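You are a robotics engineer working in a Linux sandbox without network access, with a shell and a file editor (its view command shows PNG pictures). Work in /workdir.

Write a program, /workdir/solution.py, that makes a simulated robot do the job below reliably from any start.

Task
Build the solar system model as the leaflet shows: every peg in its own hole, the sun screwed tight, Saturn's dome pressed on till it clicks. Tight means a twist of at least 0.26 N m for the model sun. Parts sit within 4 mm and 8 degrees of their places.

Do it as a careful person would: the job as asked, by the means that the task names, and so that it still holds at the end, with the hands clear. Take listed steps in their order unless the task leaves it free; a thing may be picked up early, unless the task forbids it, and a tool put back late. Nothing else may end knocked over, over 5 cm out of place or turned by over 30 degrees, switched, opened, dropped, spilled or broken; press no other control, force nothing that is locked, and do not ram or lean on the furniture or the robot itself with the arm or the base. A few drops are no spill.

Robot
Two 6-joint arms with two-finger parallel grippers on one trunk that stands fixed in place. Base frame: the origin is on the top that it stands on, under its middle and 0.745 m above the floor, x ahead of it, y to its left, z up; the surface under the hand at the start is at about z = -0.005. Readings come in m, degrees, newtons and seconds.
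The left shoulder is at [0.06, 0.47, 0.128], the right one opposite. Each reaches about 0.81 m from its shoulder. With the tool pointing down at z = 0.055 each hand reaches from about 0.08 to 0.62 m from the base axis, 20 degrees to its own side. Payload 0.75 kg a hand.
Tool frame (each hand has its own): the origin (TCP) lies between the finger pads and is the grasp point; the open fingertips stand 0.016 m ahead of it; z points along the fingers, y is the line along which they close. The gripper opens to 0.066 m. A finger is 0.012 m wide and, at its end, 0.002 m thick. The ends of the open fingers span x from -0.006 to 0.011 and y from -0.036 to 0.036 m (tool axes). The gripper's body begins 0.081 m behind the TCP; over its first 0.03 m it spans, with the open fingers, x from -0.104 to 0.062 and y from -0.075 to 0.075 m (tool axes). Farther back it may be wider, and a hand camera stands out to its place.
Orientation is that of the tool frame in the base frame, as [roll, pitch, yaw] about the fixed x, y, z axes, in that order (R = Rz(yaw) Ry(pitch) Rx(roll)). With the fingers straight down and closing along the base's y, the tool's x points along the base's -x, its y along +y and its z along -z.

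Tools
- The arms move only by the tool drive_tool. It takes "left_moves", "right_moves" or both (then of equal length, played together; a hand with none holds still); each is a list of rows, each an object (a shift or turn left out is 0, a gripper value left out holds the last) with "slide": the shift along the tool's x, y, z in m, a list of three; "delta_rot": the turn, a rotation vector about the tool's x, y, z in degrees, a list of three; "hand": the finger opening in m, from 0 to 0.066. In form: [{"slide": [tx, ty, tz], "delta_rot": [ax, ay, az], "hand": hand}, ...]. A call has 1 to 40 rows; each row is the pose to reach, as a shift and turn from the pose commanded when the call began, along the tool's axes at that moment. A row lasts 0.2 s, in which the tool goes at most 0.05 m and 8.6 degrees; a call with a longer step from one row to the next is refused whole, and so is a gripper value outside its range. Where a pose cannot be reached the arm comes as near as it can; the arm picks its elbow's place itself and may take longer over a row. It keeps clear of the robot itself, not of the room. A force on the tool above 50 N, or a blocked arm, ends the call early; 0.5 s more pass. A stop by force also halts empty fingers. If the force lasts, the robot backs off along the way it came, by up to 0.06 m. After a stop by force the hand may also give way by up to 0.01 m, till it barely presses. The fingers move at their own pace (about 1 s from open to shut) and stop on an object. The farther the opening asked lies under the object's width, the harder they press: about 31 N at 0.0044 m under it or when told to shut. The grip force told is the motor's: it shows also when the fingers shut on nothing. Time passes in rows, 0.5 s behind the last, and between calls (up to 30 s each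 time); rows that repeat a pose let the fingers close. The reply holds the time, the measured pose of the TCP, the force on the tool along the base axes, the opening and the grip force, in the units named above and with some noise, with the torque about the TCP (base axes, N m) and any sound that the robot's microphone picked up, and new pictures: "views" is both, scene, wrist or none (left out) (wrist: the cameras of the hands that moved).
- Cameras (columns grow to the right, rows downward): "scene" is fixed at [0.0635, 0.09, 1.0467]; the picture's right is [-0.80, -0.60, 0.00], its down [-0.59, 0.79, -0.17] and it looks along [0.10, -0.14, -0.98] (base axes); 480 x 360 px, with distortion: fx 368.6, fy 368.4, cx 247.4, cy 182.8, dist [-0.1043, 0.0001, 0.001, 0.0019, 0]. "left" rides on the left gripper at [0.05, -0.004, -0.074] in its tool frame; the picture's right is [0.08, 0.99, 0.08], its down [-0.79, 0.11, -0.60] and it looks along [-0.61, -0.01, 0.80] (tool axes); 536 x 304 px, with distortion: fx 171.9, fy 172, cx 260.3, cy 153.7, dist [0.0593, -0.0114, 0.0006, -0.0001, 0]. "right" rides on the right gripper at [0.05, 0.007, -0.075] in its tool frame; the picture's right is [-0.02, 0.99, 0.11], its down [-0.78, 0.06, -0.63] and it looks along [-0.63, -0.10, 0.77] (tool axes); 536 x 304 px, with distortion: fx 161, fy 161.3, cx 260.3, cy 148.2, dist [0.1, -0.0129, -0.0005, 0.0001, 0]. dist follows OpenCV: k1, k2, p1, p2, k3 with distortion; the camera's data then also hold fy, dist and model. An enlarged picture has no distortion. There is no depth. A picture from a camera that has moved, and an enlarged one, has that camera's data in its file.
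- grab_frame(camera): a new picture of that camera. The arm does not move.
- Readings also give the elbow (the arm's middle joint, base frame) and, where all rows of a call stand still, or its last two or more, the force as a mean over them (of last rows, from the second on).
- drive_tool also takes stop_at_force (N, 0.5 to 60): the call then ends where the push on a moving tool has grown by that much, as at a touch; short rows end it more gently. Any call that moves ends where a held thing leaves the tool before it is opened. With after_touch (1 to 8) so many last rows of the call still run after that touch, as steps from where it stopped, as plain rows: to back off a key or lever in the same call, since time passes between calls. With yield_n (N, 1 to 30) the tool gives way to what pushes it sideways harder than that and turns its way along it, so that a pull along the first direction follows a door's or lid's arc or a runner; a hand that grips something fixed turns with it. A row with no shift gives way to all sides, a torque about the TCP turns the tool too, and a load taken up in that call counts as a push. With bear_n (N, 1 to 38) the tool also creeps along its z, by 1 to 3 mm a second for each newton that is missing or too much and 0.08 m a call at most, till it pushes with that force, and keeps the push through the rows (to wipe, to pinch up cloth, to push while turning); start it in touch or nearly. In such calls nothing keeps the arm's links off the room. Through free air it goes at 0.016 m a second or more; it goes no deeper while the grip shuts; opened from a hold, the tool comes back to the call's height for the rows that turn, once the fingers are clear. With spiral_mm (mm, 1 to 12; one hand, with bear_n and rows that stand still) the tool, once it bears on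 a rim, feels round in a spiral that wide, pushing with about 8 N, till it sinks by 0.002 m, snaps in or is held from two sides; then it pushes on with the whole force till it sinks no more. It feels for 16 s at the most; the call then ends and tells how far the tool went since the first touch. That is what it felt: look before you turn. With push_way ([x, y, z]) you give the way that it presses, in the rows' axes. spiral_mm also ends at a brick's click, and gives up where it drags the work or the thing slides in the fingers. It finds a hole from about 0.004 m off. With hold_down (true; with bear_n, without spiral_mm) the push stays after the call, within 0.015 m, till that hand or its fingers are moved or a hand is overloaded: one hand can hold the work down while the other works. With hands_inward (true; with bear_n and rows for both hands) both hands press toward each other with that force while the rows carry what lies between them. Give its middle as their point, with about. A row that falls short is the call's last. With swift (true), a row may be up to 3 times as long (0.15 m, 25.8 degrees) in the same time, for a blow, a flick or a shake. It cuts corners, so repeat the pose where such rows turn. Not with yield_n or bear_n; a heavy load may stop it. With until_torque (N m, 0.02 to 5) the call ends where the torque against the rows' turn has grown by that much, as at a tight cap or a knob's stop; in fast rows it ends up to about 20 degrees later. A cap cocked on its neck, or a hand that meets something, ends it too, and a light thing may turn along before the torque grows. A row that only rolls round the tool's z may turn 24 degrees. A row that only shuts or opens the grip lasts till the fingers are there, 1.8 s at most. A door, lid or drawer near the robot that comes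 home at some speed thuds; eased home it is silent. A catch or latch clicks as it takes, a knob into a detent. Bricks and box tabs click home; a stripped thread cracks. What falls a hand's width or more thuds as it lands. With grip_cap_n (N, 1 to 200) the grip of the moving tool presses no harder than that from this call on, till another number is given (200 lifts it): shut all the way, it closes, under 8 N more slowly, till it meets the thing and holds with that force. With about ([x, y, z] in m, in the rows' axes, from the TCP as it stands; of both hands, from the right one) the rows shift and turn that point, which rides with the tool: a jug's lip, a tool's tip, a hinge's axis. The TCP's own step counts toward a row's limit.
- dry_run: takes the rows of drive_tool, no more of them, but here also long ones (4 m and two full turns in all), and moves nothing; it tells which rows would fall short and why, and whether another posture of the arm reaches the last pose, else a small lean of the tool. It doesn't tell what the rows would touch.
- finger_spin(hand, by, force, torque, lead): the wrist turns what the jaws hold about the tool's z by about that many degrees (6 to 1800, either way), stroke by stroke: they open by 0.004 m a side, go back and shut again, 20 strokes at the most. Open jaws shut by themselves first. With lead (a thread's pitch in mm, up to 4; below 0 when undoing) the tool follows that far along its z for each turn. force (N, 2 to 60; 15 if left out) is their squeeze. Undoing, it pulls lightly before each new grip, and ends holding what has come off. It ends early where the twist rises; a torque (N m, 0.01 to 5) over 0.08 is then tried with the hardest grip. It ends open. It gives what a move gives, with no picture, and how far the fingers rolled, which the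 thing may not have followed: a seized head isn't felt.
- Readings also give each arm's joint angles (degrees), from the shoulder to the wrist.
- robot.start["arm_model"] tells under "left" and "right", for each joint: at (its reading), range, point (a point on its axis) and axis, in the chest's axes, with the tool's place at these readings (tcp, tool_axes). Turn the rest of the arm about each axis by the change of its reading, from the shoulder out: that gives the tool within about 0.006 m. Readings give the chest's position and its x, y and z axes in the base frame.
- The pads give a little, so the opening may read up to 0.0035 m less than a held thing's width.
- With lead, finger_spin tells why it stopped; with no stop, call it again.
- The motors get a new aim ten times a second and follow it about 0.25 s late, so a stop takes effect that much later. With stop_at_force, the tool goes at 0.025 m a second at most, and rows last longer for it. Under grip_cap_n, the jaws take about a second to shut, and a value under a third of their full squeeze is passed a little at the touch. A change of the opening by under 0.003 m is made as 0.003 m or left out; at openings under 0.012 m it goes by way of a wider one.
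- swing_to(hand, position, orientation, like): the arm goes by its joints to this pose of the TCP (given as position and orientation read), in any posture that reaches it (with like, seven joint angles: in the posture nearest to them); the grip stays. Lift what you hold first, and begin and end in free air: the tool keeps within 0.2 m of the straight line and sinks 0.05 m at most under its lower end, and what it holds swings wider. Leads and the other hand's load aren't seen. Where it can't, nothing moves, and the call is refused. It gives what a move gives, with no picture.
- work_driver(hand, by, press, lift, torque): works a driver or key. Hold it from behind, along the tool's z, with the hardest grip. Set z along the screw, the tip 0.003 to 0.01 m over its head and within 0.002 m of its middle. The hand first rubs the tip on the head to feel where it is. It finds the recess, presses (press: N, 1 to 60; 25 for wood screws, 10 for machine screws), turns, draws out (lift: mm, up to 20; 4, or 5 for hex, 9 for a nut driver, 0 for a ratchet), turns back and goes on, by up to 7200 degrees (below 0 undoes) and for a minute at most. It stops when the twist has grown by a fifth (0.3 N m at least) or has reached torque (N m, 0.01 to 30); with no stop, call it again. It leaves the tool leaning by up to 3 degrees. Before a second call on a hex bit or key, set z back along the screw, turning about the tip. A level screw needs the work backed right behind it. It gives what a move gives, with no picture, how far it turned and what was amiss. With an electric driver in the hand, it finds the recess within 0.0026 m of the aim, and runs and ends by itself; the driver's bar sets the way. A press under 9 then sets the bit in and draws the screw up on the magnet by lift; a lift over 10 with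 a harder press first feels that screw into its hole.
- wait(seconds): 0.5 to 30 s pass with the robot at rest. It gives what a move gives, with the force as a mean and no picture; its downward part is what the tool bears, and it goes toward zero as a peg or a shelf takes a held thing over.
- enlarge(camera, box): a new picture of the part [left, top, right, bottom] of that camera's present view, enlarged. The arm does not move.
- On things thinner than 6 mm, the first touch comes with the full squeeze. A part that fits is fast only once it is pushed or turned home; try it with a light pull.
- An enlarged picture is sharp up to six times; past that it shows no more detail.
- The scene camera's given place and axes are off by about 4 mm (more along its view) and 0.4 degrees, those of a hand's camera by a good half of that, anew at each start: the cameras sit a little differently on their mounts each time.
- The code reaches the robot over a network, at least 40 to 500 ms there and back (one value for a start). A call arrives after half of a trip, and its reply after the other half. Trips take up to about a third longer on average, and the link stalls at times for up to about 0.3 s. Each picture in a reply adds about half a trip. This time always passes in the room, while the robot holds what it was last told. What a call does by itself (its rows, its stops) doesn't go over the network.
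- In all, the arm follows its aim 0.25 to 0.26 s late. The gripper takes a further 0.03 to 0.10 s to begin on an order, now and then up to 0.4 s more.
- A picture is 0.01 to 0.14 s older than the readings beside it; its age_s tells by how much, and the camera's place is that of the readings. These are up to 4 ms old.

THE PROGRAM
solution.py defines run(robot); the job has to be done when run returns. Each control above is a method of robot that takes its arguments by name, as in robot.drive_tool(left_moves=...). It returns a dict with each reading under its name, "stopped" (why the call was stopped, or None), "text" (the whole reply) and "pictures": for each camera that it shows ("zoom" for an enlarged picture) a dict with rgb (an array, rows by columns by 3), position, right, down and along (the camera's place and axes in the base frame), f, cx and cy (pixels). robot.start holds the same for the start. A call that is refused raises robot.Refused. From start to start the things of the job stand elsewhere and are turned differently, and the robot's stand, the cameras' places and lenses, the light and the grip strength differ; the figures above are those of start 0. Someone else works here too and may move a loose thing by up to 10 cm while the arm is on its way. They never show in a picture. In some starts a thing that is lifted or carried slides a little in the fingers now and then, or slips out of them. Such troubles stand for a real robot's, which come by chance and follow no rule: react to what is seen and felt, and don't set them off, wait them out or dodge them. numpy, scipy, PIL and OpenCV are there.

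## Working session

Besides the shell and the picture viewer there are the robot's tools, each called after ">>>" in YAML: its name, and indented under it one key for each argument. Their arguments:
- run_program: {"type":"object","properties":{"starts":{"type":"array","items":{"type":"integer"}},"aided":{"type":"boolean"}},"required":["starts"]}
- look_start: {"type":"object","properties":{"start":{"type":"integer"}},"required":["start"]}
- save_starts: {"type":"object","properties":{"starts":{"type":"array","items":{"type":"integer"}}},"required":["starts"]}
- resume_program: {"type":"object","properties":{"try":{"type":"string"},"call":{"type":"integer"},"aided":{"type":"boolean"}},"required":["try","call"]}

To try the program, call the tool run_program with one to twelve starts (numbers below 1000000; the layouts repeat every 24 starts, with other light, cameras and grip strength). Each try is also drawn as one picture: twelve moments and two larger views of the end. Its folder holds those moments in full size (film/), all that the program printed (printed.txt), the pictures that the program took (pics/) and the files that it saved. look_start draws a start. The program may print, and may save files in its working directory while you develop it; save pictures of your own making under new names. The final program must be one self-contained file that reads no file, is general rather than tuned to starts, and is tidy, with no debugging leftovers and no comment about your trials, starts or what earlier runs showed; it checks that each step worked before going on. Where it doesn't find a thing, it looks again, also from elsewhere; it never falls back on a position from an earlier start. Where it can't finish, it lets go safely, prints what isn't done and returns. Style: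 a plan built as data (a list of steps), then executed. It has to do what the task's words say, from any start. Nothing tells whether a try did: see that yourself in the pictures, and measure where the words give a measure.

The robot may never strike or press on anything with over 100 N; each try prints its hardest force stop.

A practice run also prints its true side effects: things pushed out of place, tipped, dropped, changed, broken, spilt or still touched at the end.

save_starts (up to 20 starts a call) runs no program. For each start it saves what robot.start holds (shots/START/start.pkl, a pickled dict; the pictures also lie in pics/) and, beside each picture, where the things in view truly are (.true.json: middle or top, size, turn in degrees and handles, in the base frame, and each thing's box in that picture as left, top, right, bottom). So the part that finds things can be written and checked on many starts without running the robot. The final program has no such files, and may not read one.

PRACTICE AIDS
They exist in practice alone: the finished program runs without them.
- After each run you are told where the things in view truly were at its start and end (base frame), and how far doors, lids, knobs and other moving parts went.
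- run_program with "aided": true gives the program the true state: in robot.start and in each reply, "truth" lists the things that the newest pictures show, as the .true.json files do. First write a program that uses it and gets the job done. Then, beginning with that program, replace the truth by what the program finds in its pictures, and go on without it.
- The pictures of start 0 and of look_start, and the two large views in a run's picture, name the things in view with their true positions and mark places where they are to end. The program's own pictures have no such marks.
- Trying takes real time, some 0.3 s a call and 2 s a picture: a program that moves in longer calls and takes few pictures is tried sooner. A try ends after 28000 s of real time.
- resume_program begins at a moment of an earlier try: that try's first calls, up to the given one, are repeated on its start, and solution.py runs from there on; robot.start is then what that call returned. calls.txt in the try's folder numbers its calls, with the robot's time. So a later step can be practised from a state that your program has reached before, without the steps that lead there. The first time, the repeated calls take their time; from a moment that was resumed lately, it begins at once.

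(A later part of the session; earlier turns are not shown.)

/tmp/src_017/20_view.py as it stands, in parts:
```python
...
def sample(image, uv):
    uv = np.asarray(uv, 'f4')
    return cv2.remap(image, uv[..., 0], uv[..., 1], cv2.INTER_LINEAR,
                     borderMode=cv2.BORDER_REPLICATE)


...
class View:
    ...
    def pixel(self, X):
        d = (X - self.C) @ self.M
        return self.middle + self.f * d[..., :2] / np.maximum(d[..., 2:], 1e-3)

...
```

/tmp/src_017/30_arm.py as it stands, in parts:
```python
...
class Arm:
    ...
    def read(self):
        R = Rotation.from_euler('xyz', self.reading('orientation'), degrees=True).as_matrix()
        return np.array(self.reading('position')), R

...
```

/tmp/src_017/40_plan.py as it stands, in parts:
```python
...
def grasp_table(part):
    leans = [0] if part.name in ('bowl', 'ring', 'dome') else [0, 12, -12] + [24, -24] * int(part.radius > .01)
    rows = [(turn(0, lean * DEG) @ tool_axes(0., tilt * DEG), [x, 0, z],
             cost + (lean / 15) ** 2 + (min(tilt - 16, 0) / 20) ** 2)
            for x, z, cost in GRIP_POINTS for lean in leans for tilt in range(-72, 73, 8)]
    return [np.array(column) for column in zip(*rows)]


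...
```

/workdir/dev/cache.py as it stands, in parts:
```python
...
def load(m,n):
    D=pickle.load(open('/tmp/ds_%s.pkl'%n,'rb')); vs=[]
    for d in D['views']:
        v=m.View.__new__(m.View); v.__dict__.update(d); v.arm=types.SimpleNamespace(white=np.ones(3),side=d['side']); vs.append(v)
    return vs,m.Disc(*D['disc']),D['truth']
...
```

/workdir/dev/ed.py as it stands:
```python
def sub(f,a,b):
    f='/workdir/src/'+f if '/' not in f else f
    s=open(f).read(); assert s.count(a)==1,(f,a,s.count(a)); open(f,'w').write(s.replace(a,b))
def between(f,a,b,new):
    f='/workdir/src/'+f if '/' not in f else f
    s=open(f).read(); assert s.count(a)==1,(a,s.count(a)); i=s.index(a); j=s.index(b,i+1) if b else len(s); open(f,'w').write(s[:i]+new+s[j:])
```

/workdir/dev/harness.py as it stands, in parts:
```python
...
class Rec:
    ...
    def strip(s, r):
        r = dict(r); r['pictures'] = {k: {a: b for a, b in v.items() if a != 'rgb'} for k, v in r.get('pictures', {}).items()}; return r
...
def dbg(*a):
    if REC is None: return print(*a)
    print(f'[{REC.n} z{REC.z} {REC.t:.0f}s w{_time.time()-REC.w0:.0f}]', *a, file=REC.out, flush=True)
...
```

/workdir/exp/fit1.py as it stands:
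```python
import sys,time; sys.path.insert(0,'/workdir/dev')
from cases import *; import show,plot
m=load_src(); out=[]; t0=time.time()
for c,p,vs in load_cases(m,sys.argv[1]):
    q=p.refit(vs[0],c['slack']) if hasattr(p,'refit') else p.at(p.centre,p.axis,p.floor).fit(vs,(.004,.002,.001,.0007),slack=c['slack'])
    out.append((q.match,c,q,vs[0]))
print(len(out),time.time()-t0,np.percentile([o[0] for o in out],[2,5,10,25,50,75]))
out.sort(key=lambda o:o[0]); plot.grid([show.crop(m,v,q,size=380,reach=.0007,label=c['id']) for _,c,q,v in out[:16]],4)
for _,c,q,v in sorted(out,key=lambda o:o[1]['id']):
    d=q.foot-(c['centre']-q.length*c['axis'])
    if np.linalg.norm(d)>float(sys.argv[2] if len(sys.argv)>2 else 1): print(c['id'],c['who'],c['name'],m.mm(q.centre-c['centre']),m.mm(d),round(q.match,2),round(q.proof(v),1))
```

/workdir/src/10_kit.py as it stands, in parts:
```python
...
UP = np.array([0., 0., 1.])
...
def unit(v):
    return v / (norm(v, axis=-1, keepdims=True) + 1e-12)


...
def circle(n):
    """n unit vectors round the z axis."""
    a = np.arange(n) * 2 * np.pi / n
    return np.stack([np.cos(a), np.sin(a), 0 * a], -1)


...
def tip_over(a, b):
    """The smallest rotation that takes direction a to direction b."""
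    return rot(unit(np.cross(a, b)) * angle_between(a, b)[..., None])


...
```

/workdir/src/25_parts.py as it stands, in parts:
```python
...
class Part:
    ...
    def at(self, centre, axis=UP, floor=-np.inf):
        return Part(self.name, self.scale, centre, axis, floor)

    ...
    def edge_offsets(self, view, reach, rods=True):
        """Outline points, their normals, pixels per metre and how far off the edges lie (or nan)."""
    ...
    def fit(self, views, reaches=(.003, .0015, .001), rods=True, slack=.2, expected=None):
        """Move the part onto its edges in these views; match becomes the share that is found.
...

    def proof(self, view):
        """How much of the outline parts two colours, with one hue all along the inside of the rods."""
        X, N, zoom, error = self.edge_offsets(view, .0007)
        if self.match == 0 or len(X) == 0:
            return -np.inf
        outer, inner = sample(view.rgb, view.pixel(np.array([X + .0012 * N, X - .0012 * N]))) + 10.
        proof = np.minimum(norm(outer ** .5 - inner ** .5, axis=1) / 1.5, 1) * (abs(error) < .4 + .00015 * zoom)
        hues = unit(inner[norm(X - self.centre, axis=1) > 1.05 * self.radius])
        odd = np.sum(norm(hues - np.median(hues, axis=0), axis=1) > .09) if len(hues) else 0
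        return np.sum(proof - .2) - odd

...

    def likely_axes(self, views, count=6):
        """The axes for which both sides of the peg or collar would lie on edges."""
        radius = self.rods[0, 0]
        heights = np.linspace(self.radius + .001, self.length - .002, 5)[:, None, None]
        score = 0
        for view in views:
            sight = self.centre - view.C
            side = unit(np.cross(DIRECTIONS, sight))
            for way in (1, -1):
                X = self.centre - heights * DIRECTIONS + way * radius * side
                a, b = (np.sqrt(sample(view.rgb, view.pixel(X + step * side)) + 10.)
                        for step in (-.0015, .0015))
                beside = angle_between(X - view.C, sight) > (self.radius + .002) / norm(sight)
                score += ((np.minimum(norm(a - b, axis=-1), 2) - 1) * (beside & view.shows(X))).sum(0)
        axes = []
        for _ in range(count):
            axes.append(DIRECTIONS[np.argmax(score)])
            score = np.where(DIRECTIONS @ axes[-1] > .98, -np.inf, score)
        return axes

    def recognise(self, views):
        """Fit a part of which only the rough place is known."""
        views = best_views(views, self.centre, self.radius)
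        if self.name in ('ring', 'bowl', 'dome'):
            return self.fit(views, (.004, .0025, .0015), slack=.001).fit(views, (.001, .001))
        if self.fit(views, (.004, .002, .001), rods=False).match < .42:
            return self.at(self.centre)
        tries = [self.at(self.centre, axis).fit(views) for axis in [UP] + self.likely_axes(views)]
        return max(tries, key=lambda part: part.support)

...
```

View /tmp/m2.png

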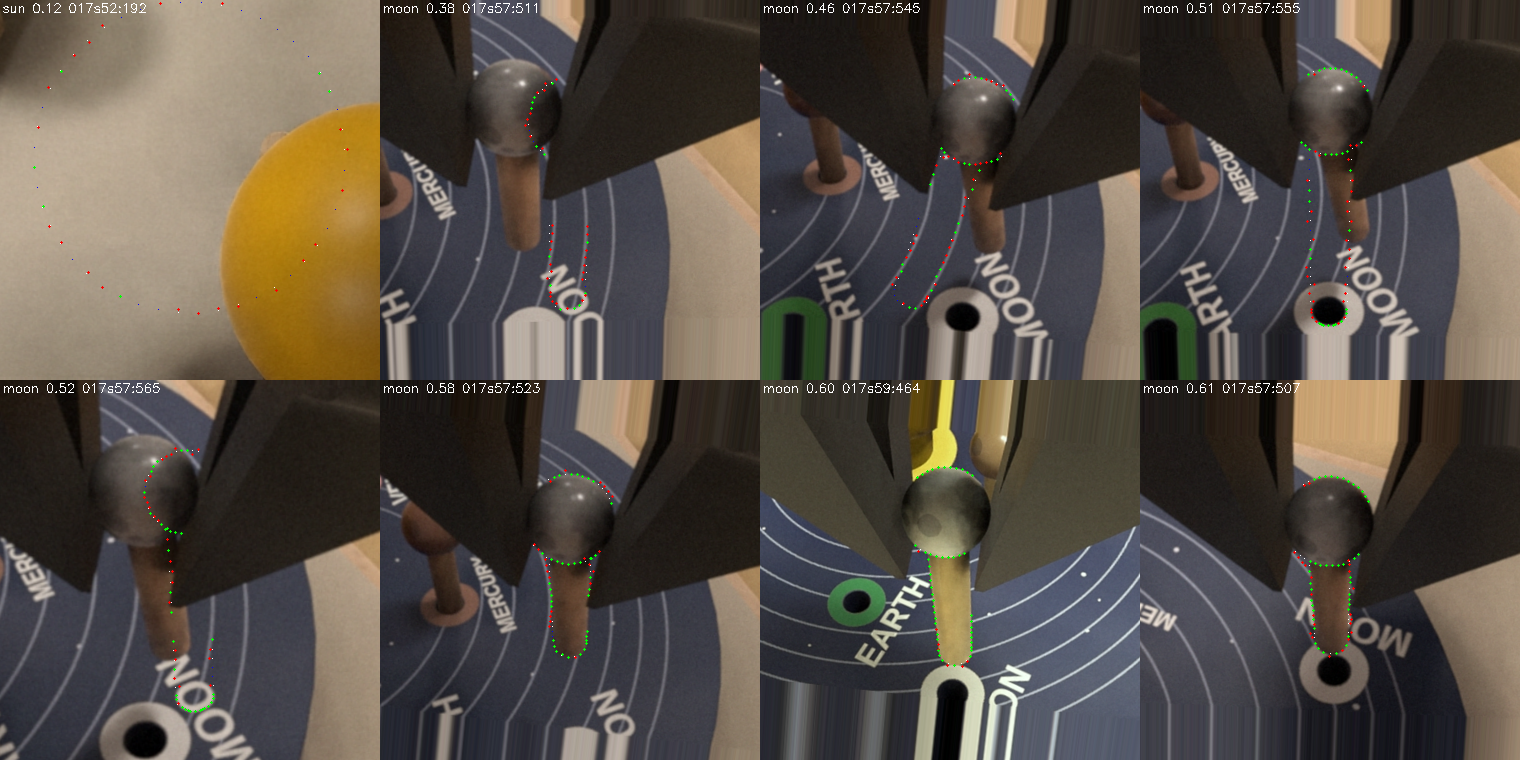

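```bash
cd /workdir && export OMP_NUM_THREADS=1 && PYTHONPATH=dev python3 - <<'E'
from ed import *
between('25_parts.py','    def proof(self','    def likely_axes','''    def proof(self, view, rods=True):
        """How much of the outline parts two colours, with a warm one inside the rods."""
        X, N, zoom, error = self.edge_offsets(view, .0007, rods)
        if self.match == 0 or len(X) == 0:
            return -np.inf
        outer, inner = np.sqrt(sample(view.rgb, view.pixel(np.array([X + .0012 * N, X - .0012 * N]))) + 10.)
        proof = np.minimum(norm(outer - inner, axis=1) / 1.5, 1) * (abs(error) < .4 + .00015 * zoom)
        cold = (inner[:, 2] > inner[:, 0]) & (norm(X - self.centre, axis=1) > 1.05 * self.radius)
        return np.sum(np.where(cold, -1, proof - .2))

    def refit(self, view, slack):
        """The best fit in one view near this pose; slack is how far the axis is likely to be off."""
        def best_of(poses, rods):
            tries = [self.at(*pose, self.floor).fit([view], (.002, .001, .0007), rods, slack, self) for pose in poses]
            return max(tries, key=lambda part: part.proof(view, rods)
                       - 2 * np.log(1 + (norm(part.foot - self.foot) / .002) ** 2))

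        shifts = np.concatenate([.003 * n * circle(5 * n + 1) for n in range(4)])
        places = np.r_[shifts @ tip_over(UP, self.centre - view.C).T, np.outer([-.007, -.004, .004, .007], self.axis)]
        best = best_of([(self.centre + shift, self.axis) for shift in places], self.name in SATURN)
        for spread in [50, 25] if slack > .01 else []:
            axes = unit(best.axis + spread * shifts @ tip_over(UP, best.axis).T)
            best = best_of([(self.centre, self.axis)] + [(best.centre, axis) for axis in axes], True)
        return best

''')
sub('25_parts.py',"if self.name in ('ring', 'bowl', 'dome'):","if self.name in SATURN:")
sub('40_plan.py',"part.name in ('bowl', 'ring', 'dome')","part.name in SATURN")
s=open('src/10_kit.py').read()+"SATURN = ('bowl', 'ring', 'dome')\n"; open('src/10_kit.py','w').write(s)
E
python3 exp/fit1.py 017 .0022 | tail -40 | grep -v "see sun"; python3 -c "
import cv2; a=cv2.imread('/tmp/m.png'); cv2.imwrite('/tmp/m2.png',a[:760])"
```

```text
119 66.95259237289429 [0.5825 0.6411 0.6821 0.726  0.7755 0.8182]
017s57:497 see moon [ 0.4 -0.5  0.4] [-1.6  2.2  0.2] 0.66 38.4
017s57:507 see_load moon [-0.1  0.9 -1.8] [-4.4 -1.3 -2.1] 0.62 37.2
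017s57:511 see_load moon [0.  0.1 0.4] [-2.1 -7.   1.1] 0.79 44.8
017s57:523 see_load moon [-0.1 -0.3  0.3] [-2.8 -8.1  1.1] 0.64 30.9
017s57:535 see_load moon [ 0.3 -0.4 -0.1] [-6.8 -5.   0.8] 0.64 31.2
017s57:545 see_load moon [-1.   1.  -1.5] [-8.1 -7.  -0.2] 0.65 29.6
017s57:555 see_load moon [ 0.8 -2.   1.2] [ -7.7 -11.    2.9] 0.7 34.8
017s57:565 see_load moon [-0.2  0.1  0.2] [-5.6 -9.3  1.4] 0.68 33.3
017s59:381 see_load venus [-0.1  0.6  2.9] [-1.2  2.2  3. ] 0.74 48.7
017s59:404 see_load mercury [ 1.8 -1.8  6.3] [-2.5 -1.   6.5] 0.81 36.1
017s59:434 see_load mars [-1.9 -0.9  8.6] [-1.1  0.3  8.7] 0.78 35.5
017s59:439 see_load mars [-0.6  0.3  0.2] [ 2.5 -4.2  0.5] 0.55 15.4
017s59:534 see_load neptune [-0.   0.4  1.3] [-3.7 -1.2  1.5] 0.77 40.2
017s59:627 see_load bowl [-0.8  0.3  0.5] [-2.6 -2.4  0.6] 0.7 61.6
017s59:639 see_load bowl [ 1.7  2.5 -3.1] [-0.6 -1.4 -2.9] 0.72 71.2
017s59:680 see ring [ 1.3  1.3 -1.3] [ 1.3  1.3 -1.3] 0.69 199.3
017s59:726 see dome [-2.8 -1.7  3. ] [-2.6 -1.5  3. ] 0.82 110.2
017s59:746 see ring [-1.9 -1.2  0.1] [-1.9 -1.2  0.1] 0.93 109.6
017s59:763 see dome [ 0.  -0.4  2.9] [ 0.  -0.4  2.9] 0.83 109.8
```

View /tmp/m2.png

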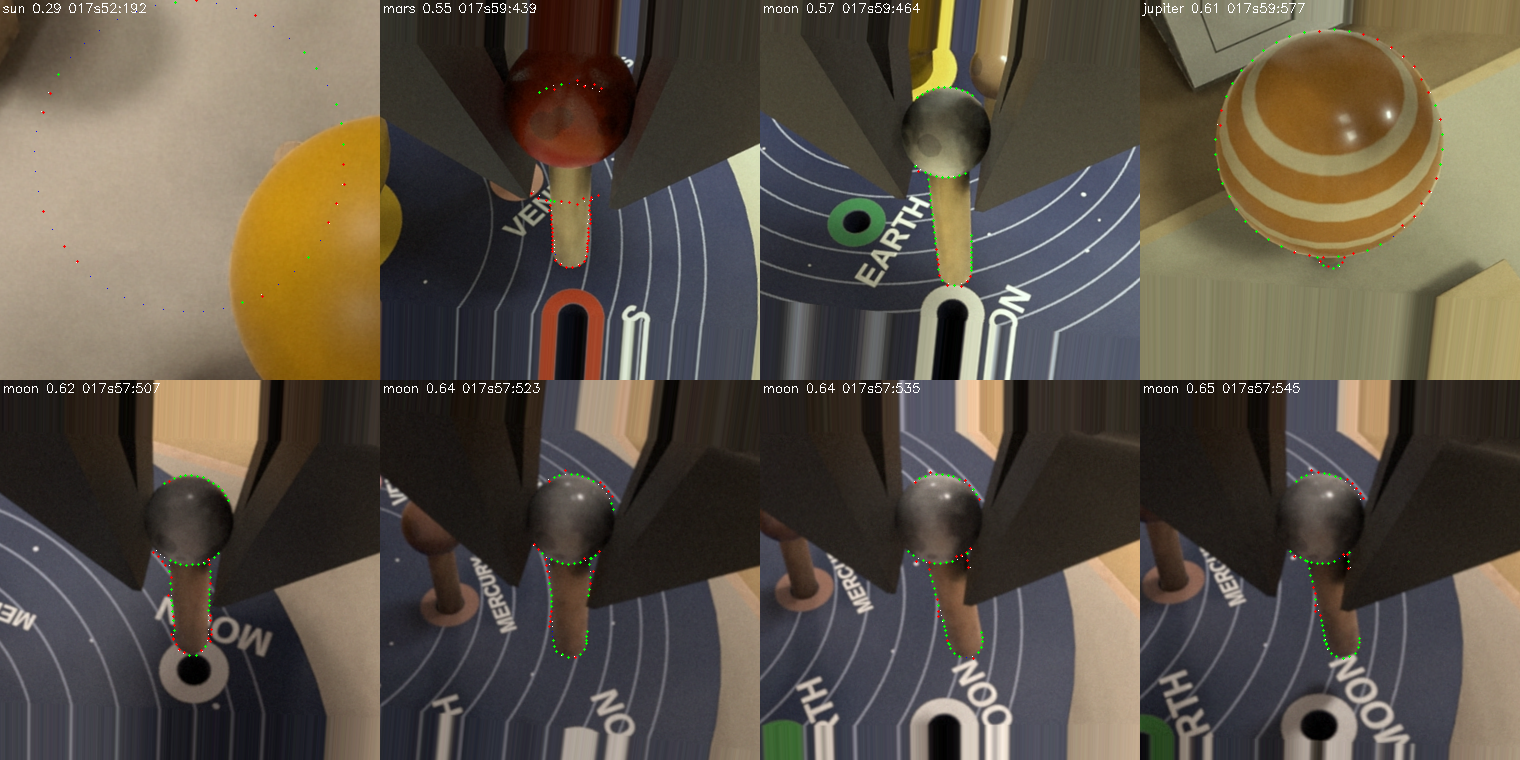

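```bash
cd /workdir && for s in 52 57 59; do echo == $s; grep "twist\|rolled\|stroke\|tight" runs/017_start$s/dbg.txt | sed 's/ z[0-9]* [0-9]*s w[0-9]*//' | python3 -c "
import sys,re
o=[]
for l in sys.stdin:
    if 'twist' in l:
        n=re.findall(r'-?\d+\.?\d*',l); o.append(f'{n[1]}:{n[4]}/{float(n[7]):.0f}')
    else: o.append('\n'+l.strip())
print(' '.join(o))"; done; cat runs/017_start59/printed.txt | tail -5; sed -n '/^32[0-9]/p' runs/017_start59/calls.txt | cut -c1-150 | head -5
```

```text
== 52
== 57
== 59
fit: the dome is not where it was
fit: the dome did not show from nearby
fit: the dome is nowhere to be seen
fit: the dome is nowhere to be seen
Not done: [('fit', 'dome'), ('click', 'dome')]
320 330.4 s drive_tool
321 331.2 s drive_tool
322 332.1 s drive_tool
323 332.9 s drive_tool
324 335.2 s drive_toolTraceback (most recent call last):
  File "<string>", line 6, in <module>
    n=re.findall(r'-?\d+\.?\d*',l); o.append(f'{n[1]}:{n[4]}/{float(n[7]):.0f}')
                                                                    ~^^^
IndexError: list index out of range
Traceback (most recent call last):
  File "<string>", line 6, in <module>
    n=re.findall(r'-?\d+\.?\d*',l); o.append(f'{n[1]}:{n[4]}/{float(n[7]):.0f}')
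                                                                    ~^^^
IndexError: list index out of range
Traceback (most recent call last):
  File "<string>", line 6, in <module>
    n=re.findall(r'-?\d+\.?\d*',l); o.append(f'{n[1]}:{n[4]}/{float(n[7]):.0f}')
                                                                    ~^^^
IndexError: list index out of range
```

```bash
cd /workdir && cat > dev/tw.py <<'E'
import sys,re,glob
for f in sorted(glob.glob('/workdir/runs/'+sys.argv[1]+'*/dbg.txt')):
    o=[f.split('/')[-2]]
    for l in open(f):
        l=l.split('] ',1)[-1].strip()
        if l.startswith('twist'):
            n=re.findall(r'-?\d+\.?\d*',l); o.append(f'{n[0]}:{n[1].lstrip("0")}/{float(n[4]):.0f}')
        elif l.startswith(('rolled','stroke','tight')): o.append('\n'+l)
    print(' '.join(o))
E
python3 dev/tw.py 017
```

```text
017_start52 
stroke [ 0.1 -0.2  7.3] to go 1096 [2.2, 3.2, 13.9] 
rolled 164 [-0.02, 0.22, 0.08] [2.3, 4.6, 11.6] 
stroke [ 0.  -0.1  5.2] to go 786 [-1.6, -1.1, 10.7] 
rolled 164 [-0.04, 0.43, 0.1] [1.2, 2.9, 12.4] 
stroke [ 0.  -0.   3.2] to go 479 [-0.3, -2.5, 9.4] 
rolled 164 [-0.04, 0.23, 0.1] [2.8, 3.5, 12.1] 
stroke [-0.1 -0.2  0.9] to go 141 [0.0, -1.6, 10.9] 
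rolled -94 [0.3, -0.18, 0.08] [-1.7, -2.2, 10.6] -93.7:.08/16 -90.7:.11/16 -87.9:.1/16 -84.7:.06/15 -81.9:.06/16 -79.0:.04/17 -76.1:.06/16 -72.8:.08/17 -69.8:.09/15 -66.9:.08/16 -63.9:.14/14 -60.8:.12/14 -57.9:.11/16 -54.9:.11/15 -51.9:.11/14 -48.9:.14/15 -45.9:.11/14 -42.9:.08/16 -39.9:.08/17 -37.0:.12/14 -33.8:.11/14 -31.2:.18/14 -30.3:.18/12 -28.9:.16/15 -26.0:.2/13 -25.1:.18/15 -24.2:.19/16 -23.2:.17/14 -20.1:.23/14 -19.1:.25/15 -18.4:.26/15 -17.1:.23/16 -16.1:.24/16 -15.2:.25/17 -14.2:.26/17 -13.1:.22/19 -12.2:.25/19 -11.1:.37/17 -11.1:.63/16 
tight [ 0.   0.1 -0. ]
017_start57 
stroke [-0.1 -0.   6.7] to go 1005 [0.0, -2.2, 12.2] 
rolled 165 [0.18, 0.16, 0.1] [-2.2, -2.6, 8.3] 
stroke [-0.1 -0.1  4.5] to go 677 [-0.4, -2.2, 10.9] 
rolled 165 [0.01, 0.22, 0.12] [0.3, 1.7, 10.3] 
stroke [-0.1  0.3  2.4] to go 357 [-1.8, -2.3, 11.0] 
rolled 121 [0.17, -0.01, 0.1] [0.2, 1.1, 7.2] 121.4:.15/15 124.5:.12/13 127.2:.11/12 130.3:.12/14 133.4:.12/13 136.2:.11/13 139.1:.12/14 142.2:.12/13 145.1:.13/13 148.2:.12/12 151.4:.11/12 154.5:.09/13 157.6:.12/14 160.2:.1/15 163.3:.15/13 
stroke [-0.1 -0.   0.1] to go 19 [-3.0, -3.7, 12.2] -154.9:.03/14 -152.5:.1/15 -149.6:.12/15 -146.6:.15/14 -143.7:.17/14 -140.7:.17/16 -137.9:.21/15 -136.6:.26/13 -135.5:.25/14 -134.7:.29/15 -133.4:.3/14 -132.5:.29/16 -131.9:.34/16 -131.2:.33/17 -129.6:.33/17 -129.0:.37/18 -127.8:.39/16 -127.1:.37/20 -126.1:.36/21 -124.7:.42/19 -124.0:.42/19 
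stroke [-0.1  0.  -0. ] to go -2 [2.4, 4.2, 11.9] -155.1:-0.12/14 -153.2:.44/15 -152.4:.44/13 -151.1:.47/17 
tight [-0.  -0.1 -0.2]
017_start59 
stroke [0. 0. 8.] to go 1187 [-0.1, -0.6, 11.6] 
rolled 164 [0.08, -0.05, 0.13] [3.0, -3.8, 12.3] 
stroke [0.1 0.1 5.9] to go 878 [1.4, -2.3, 11.9] 
rolled 164 [0.16, -0.16, 0.11] [1.0, -2.1, 6.7] 
stroke [-0.   0.   3.7] to go 555 [0.9, -1.9, 11.4] 
rolled 164 [0.04, 0.05, 0.07] [1.3, -1.6, 9.5] 
stroke [-0.   0.1  1.6] to go 233 [3.7, -4.2, 14.5] 
rolled -4 [0.07, -0.09, 0.11] [-0.7, 1.1, 11.6] -4.0:.14/13 -1.2:.1/15 1.9:.06/16 5.1:.1/14 8.0:.12/14 11.1:.11/13 13.9:.1/14 17.0:.11/14 20.0:.11/13 22.9:.09/13 25.9:.09/13 29.0:.13/14 31.9:.08/13 35.1:.08/14 37.8:.12/13 40.8:.09/13 43.8:.12/13 46.7:.15/14 50.0:.19/13 50.8:.21/13 51.7:.16/12 54.8:.2/13 55.6:.24/13 56.6:.2/15 57.6:.23/15 58.6:.29/13 59.6:.29/18 60.6:.28/16 61.6:.27/16 62.4:.3/17 63.6:.3/17 64.4:.29/18 65.6:.34/16 66.1:.37/17 67.3:.35/18 68.3:.37/19 69.4:.33/21 
stroke [ 0.   0.2 -0.1] to go -16 [-1.4, 1.5, 12.3] -156.5:.28/15 -156.2:.36/14 -155.3:.33/13 -154.2:.51/14 
tight [-0.   0.  -0.1]
```

```bash
cd /workdir && ls runs; for r in runs/00[6-9]* runs/01[0-6]*; do echo $r $(cat $r/printed.txt $r/dbg.txt 2>/dev/null | wc -l) $(grep -c finger_spin $r/calls.txt); done; python3 - <<'E'
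import pickle,glob
for r in sorted(glob.glob('/workdir/runs/*/log.pkl')):
    try: L=pickle.load(open(r,'rb'))
    except Exception as e: continue
    T=[(i,max(l[2].get('left_wrist_torque',[0]*3)[2],l[2].get('right_wrist_torque',[0]*3)[2])) for i,l in enumerate(L) if isinstance(l[2],dict)]
    print(r.split('/')[-2],len(L),[t for t in T if t[1]>.4][:14],{l[2].get('heard') if not isinstance(l[2].get('heard'),list) else tuple(l[2]['heard']) for l in L})
E
```

```text
002_start1
004_start1
005_start1
006_start1
006_start26
007_start1
008_start14
008_start25
009_start50
009_start52
009_start53
009_start54
009_start55
009_start56
009_start57
009_start59
009_start60
009_start67
009_start68
009_start69
010_start52
011_start52
012_start52
013_start52
014_start52
015_start59
016_start59
017_start52
017_start57
017_start59
runs/006_start1 2 0
runs/006_start26 1 0
runs/007_start1 0 0
runs/008_start14 48 0
runs/008_start25 50 0
runs/009_start50 24 0
runs/009_start52 27 0
runs/009_start53 25 0
runs/009_start54 25 0
runs/009_start55 24 0
runs/009_start56 23 0
runs/009_start57 26 0
runs/009_start59 25 0
runs/009_start60 25 0
runs/009_start67 24 0
runs/009_start68 24 0
runs/009_start69 24 0
runs/010_start52 133 0
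runs/011_start52 75 3
runs/012_start52 96 0
runs/013_start52 105 0
runs/014_start52 136 0
runs/015_start59 115 0
runs/016_start59 26 0
005_start1 81 [] {None}
006_start1 764 [] {None}
006_start26 764 [] {None}
007_start1 397 [] {None}
008_start14 187 [] {None}
008_start25 187 [] {None}
009_start50 187 [] {None}
009_start52 187 [] {None}
009_start53 187 [] {None}
009_start54 187 [] {None}
009_start55 187 [] {None}
009_start56 187 [] {None}
009_start57 187 [] {None}
009_start59 187 [] {None}
009_start60 187 [] {None}
009_start67 187 [] {None}
009_start68 187 [] {None}
009_start69 187 [] {None}
010_start52 295 [] {None}
011_start52 232 [] {None}
012_start52 254 [(242, 0.43), (244, 0.44), (246, 0.44), (248, 0.47), (250, 0.44), (252, 0.41)] {None}
013_start52 283 [(275, 0.42)] {None}
014_start52 292 [(262, 0.54), (263, 0.84), (264, 0.71), (265, 0.6), (268, 0.58), (269, 0.88), (270, 0.93), (271, 0.76), (280, 0.59), (281, 0.89), (282, 1.0), (283, 1.04), (291, 0.6)] {None}
015_start59 297 [] {None, 'snap'}
016_start59 202 [] {None}
017_start52 366 [(357, 0.63)] {None}
017_start57 574 [(317, 0.42), (319, 0.42), (320, 0.41), (332, 0.44), (333, 0.42), (334, 0.44), (335, 0.45), (336, 0.47)] {None}
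017_start59 1159 [(350, 0.51)] {None}
```

```bash
cd /workdir && cat runs/014_start52/printed.txt runs/014_start52/dbg.txt 2>/dev/null | sed 's/ z[0-9]* [0-9]*s w[0-9]*//' | cut -c1-170 | tail -62; grep -n "def refit" -A16 src/25_parts.py | tail -9
```

```text
[249] sun [-5.2 -6.1  0.7] 0.7241379310344828
[250]   lower 0 [0.9 2.6 2.3] [-0.5  0.2 -0.5]
[251]   lower 0 [-0.6 -0.5 -0.4] [ 0.1 -0.1  0.3]
[252] shut F [1.9, 5.7, 3.2] Tz 0.02 grip 0.0452 roll -163.7 [ -8.5  -7.5 -10.4]
[252] BEGIN
[253]    >> drive_tool stopped in row 25 (right hand): the torque grew by the amount asked; the commanded pose is now the measured one | stopped in row 25 (right hand): t
[253] slow F [0.9, 1.5, 3.2] Tz -0.31 grip 0.0449 roll -70.4 [ -6.4  -4.2 -11.7]
[254] [('sun', [0.31, -0.051, 0.052], 60.0, 0, [0.023, 0.081]), ('disc', [0.31, -0.051, 0.019], -175.0, 0, [0.004, 0.034])]
[255] press F [1.5, 3.8, 6.2] Tz -0.13 grip 0.0449 roll -71.0 [ -5.7  -2.2 -12.3]
[256] tighten F [2.4, 2.6, 3.5] Tz 0.26 grip 0.0447 roll -70.4 [ -4.8  -1.2 -12.3]
[257] tighten F [1.3, 1.5, 3.0] Tz 0.38 grip 0.0447 roll -68.5 [ -4.3  -1.1 -12.3]
[258] tighten F [1.1, 0.6, 2.1] Tz 0.29 grip 0.0447 roll -66.5 [ -4.1  -1.1 -12.2]
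[259] tighten F [1.1, -0.1, 1.2] Tz 0.28 grip 0.0447 roll -64.3 [ -3.9  -1.1 -12.2]
[260] [('sun', [0.311, -0.048, 0.052], 54.0, 0, [0.023, 0.081]), ('disc', [0.312, -0.048, 0.019], 180.0, 0, [0.004, 0.034])]
[261] press F [-2.3, -4.4, 21.7] Tz 0.08 grip 0.0444 roll -63.7 [ -0.4   5.  -12.8]
[262] tighten F [-0.3, -2.2, 19.6] Tz 0.54 grip 0.0444 roll -62.7 [  0.2   6.4 -13. ]
[263] tighten F [-1.6, -4.5, 16.3] Tz 0.84 grip 0.0444 roll -61.5 [  0.3   7.6 -13.1]
[264] tighten F [1.0, 1.0, 17.9] Tz 0.71 grip 0.0441 roll -59.3 [  0.2   8.9 -13.5]
[265] tighten F [0.2, 0.1, 14.7] Tz 0.6 grip 0.0438 roll -56.8 [  0.2   9.7 -13.9]
[266] [('sun', [0.315, -0.04, 0.052], 52.0, 0, [0.023, 0.081]), ('disc', [0.315, -0.04, 0.019], 177.0, 0, [0.004, 0.034])]
[267] press F [-0.3, -0.6, 21.9] Tz -0.09 grip 0.0397 roll -55.6 [  0.6  11.5 -29.9]
[268] tighten F [0.7, 1.1, 19.4] Tz 0.58 grip 0.0397 roll -55.4 [  0.7  11.5 -29.9]
[269] tighten F [3.1, 2.6, 20.9] Tz 0.88 grip 0.0394 roll -53.8 [  1.1  11.1 -30. ]
[270] tighten F [0.7, -1.3, 21.0] Tz 0.93 grip 0.0394 roll -51.6 [  1.8  10.8 -30.3]
[271] tighten F [-0.2, -0.6, 19.5] Tz 0.76 grip 0.0391 roll -48.9 [  2.2  10.2 -30.3]
[272] [('sun', [0.315, -0.04, 0.052], 51.0, 0, [0.023, 0.081]), ('disc', [0.315, -0.04, 0.019], 177.0, 0, [0.004, 0.034])]
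[273]    >> drive_tool stopped in row 4 (right hand): the force on the tool passed its limit at 54 N (the readings are from after the stop); the commanded pose is now the
[273] press F [2.1, 2.3, 4.0] Tz 0.01 grip 0.0394 roll -48.5 [  2.6  10.7 -30. ]
[274]    >> drive_tool None | stops so far: 1, the hardest at 54 N
[274] tighten F [1.7, 1.9, 1.2] Tz 0.24 grip 0.0391 roll -47.1 [  3.2  10.2 -29.9]
[275]    >> drive_tool None | stops so far: 1, the hardest at 54 N
[275] tighten F [0.4, -0.5, -1.7] Tz 0.11 grip 0.0391 roll -44.9 [  3.4   9.6 -29.8]
[276]    >> drive_tool None | stops so far: 1, the hardest at 54 N
[276] tighten F [-2.0, -4.0, -1.1] Tz 0.19 grip 0.0391 roll -43.3 [  3.4   9.2 -30. ]
[277]    >> drive_tool None | stops so far: 1, the hardest at 54 N
[277] tighten F [0.8, -0.3, -0.3] Tz 0.32 grip 0.0391 roll -41.5 [  3.9   9.9 -30. ]
[278] [('sun', [0.316, -0.04, 0.052], 44.0, 0, [0.023, 0.082]), ('disc', [0.316, -0.04, 0.019], 170.0, 0, [0.004, 0.034])]
[279]    >> drive_tool None | stops so far: 1, the hardest at 54 N
[279] press F [0.1, -5.4, 37.8] Tz 0.35 grip 0.0394 roll -41.0 [  6.8  15.5 -29.3]
[280]    >> drive_tool None | stops so far: 1, the hardest at 54 N
[280] tighten F [-3.7, -8.9, 30.4] Tz 0.59 grip 0.0394 roll -39.7 [  8.9  17.5 -28.8]
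[281]    >> drive_tool None | stops so far: 1, the hardest at 54 N
[281] tighten F [-2.2, -5.4, 29.9] Tz 0.89 grip 0.0394 roll -38.4 [ 10.5  18.7 -28.7]
[282]    >> drive_tool None | stops so far: 1, the hardest at 54 N
[282] tighten F [-0.4, -5.2, 29.9] Tz 1.0 grip 0.0394 roll -36.9 [ 11.4  19.3 -28.8]
[283]    >> drive_tool None | stops so far: 1, the hardest at 54 N
[283] tighten F [1.9, -3.5, 28.2] Tz 1.04 grip 0.0394 roll -34.8 [ 13.3  20.  -28.4]
[284] [('sun', [0.323, -0.032, 0.052], 40.0, 0, [0.023, 0.082]), ('disc', [0.323, -0.031, 0.019], 166.0, 0, [0.003, 0.035])]
[285]    >> drive_tool stopped in row 5 (right hand): the force on the tool passed its limit at 62 N (the readings are from after the stop); the commanded pose is now the
[285] press F [1.3, 0.9, 0.7] Tz -0.03 grip 0.0397 roll -33.8 [ 15.   23.3 -28. ]
[286]    >> drive_tool None | stops so far: 2, the hardest at 62 N
[286] tighten F [2.3, 0.4, 1.9] Tz 0.37 grip 0.0397 roll -32.7 [ 14.3  22.5 -27.9]
[287]    >> drive_tool None | stops so far: 2, the hardest at 62 N
[287] tighten F [0.2, -0.8, -0.2] Tz 0.29 grip 0.0397 roll -30.9 [ 14.7  22.1 -27.9]
[288]    >> drive_tool None | stops so far: 2, the hardest at 62 N
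[288] tighten F [-1.1, -2.2, -1.2] Tz 0.32 grip 0.0397 roll -29.3 [ 14.8  21.8 -27.5]
[289]    >> drive_tool None | stops so far: 2, the hardest at 62 N
[289] tighten F [-0.5, -2.0, -0.2] Tz 0.31 grip 0.0397 roll -26.9 [ 15.4  21.8 -27.3]
[290] [('sun', [0.325, -0.029, 0.053], 34.0, 1, [0.024, 0.083]), ('disc', [0.324, -0.029, 0.02], 159.0, 0, [0.004, 0.036])]
[291]    >> drive_tool None | stops so far: 2, the hardest at 62 N
[291] press F [-0.7, -4.8, 43.8] Tz 0.6 grip 0.0397 roll -26.5 [ 20.   30.6 -27.5]
[291] end
151-        places = np.r_[shifts @ tip_over(UP, self.centre - view.C).T, np.outer([-.007, -.004, .004, .007], self.axis)]
152-        best = best_of([(self.centre + shift, self.axis) for shift in places], self.name in SATURN)
153-        for spread in [50, 25] if slack > .01 else []:
154-            axes = unit(best.axis + spread * shifts @ tip_over(UP, best.axis).T)
155-            best = best_of([(self.centre, self.axis)] + [(best.centre, axis) for axis in axes], True)
156-        return best
157-
158-    def likely_axes(self, views, count=6):
159-        """The axes for which both sides of the peg or collar would lie on edges."""
```

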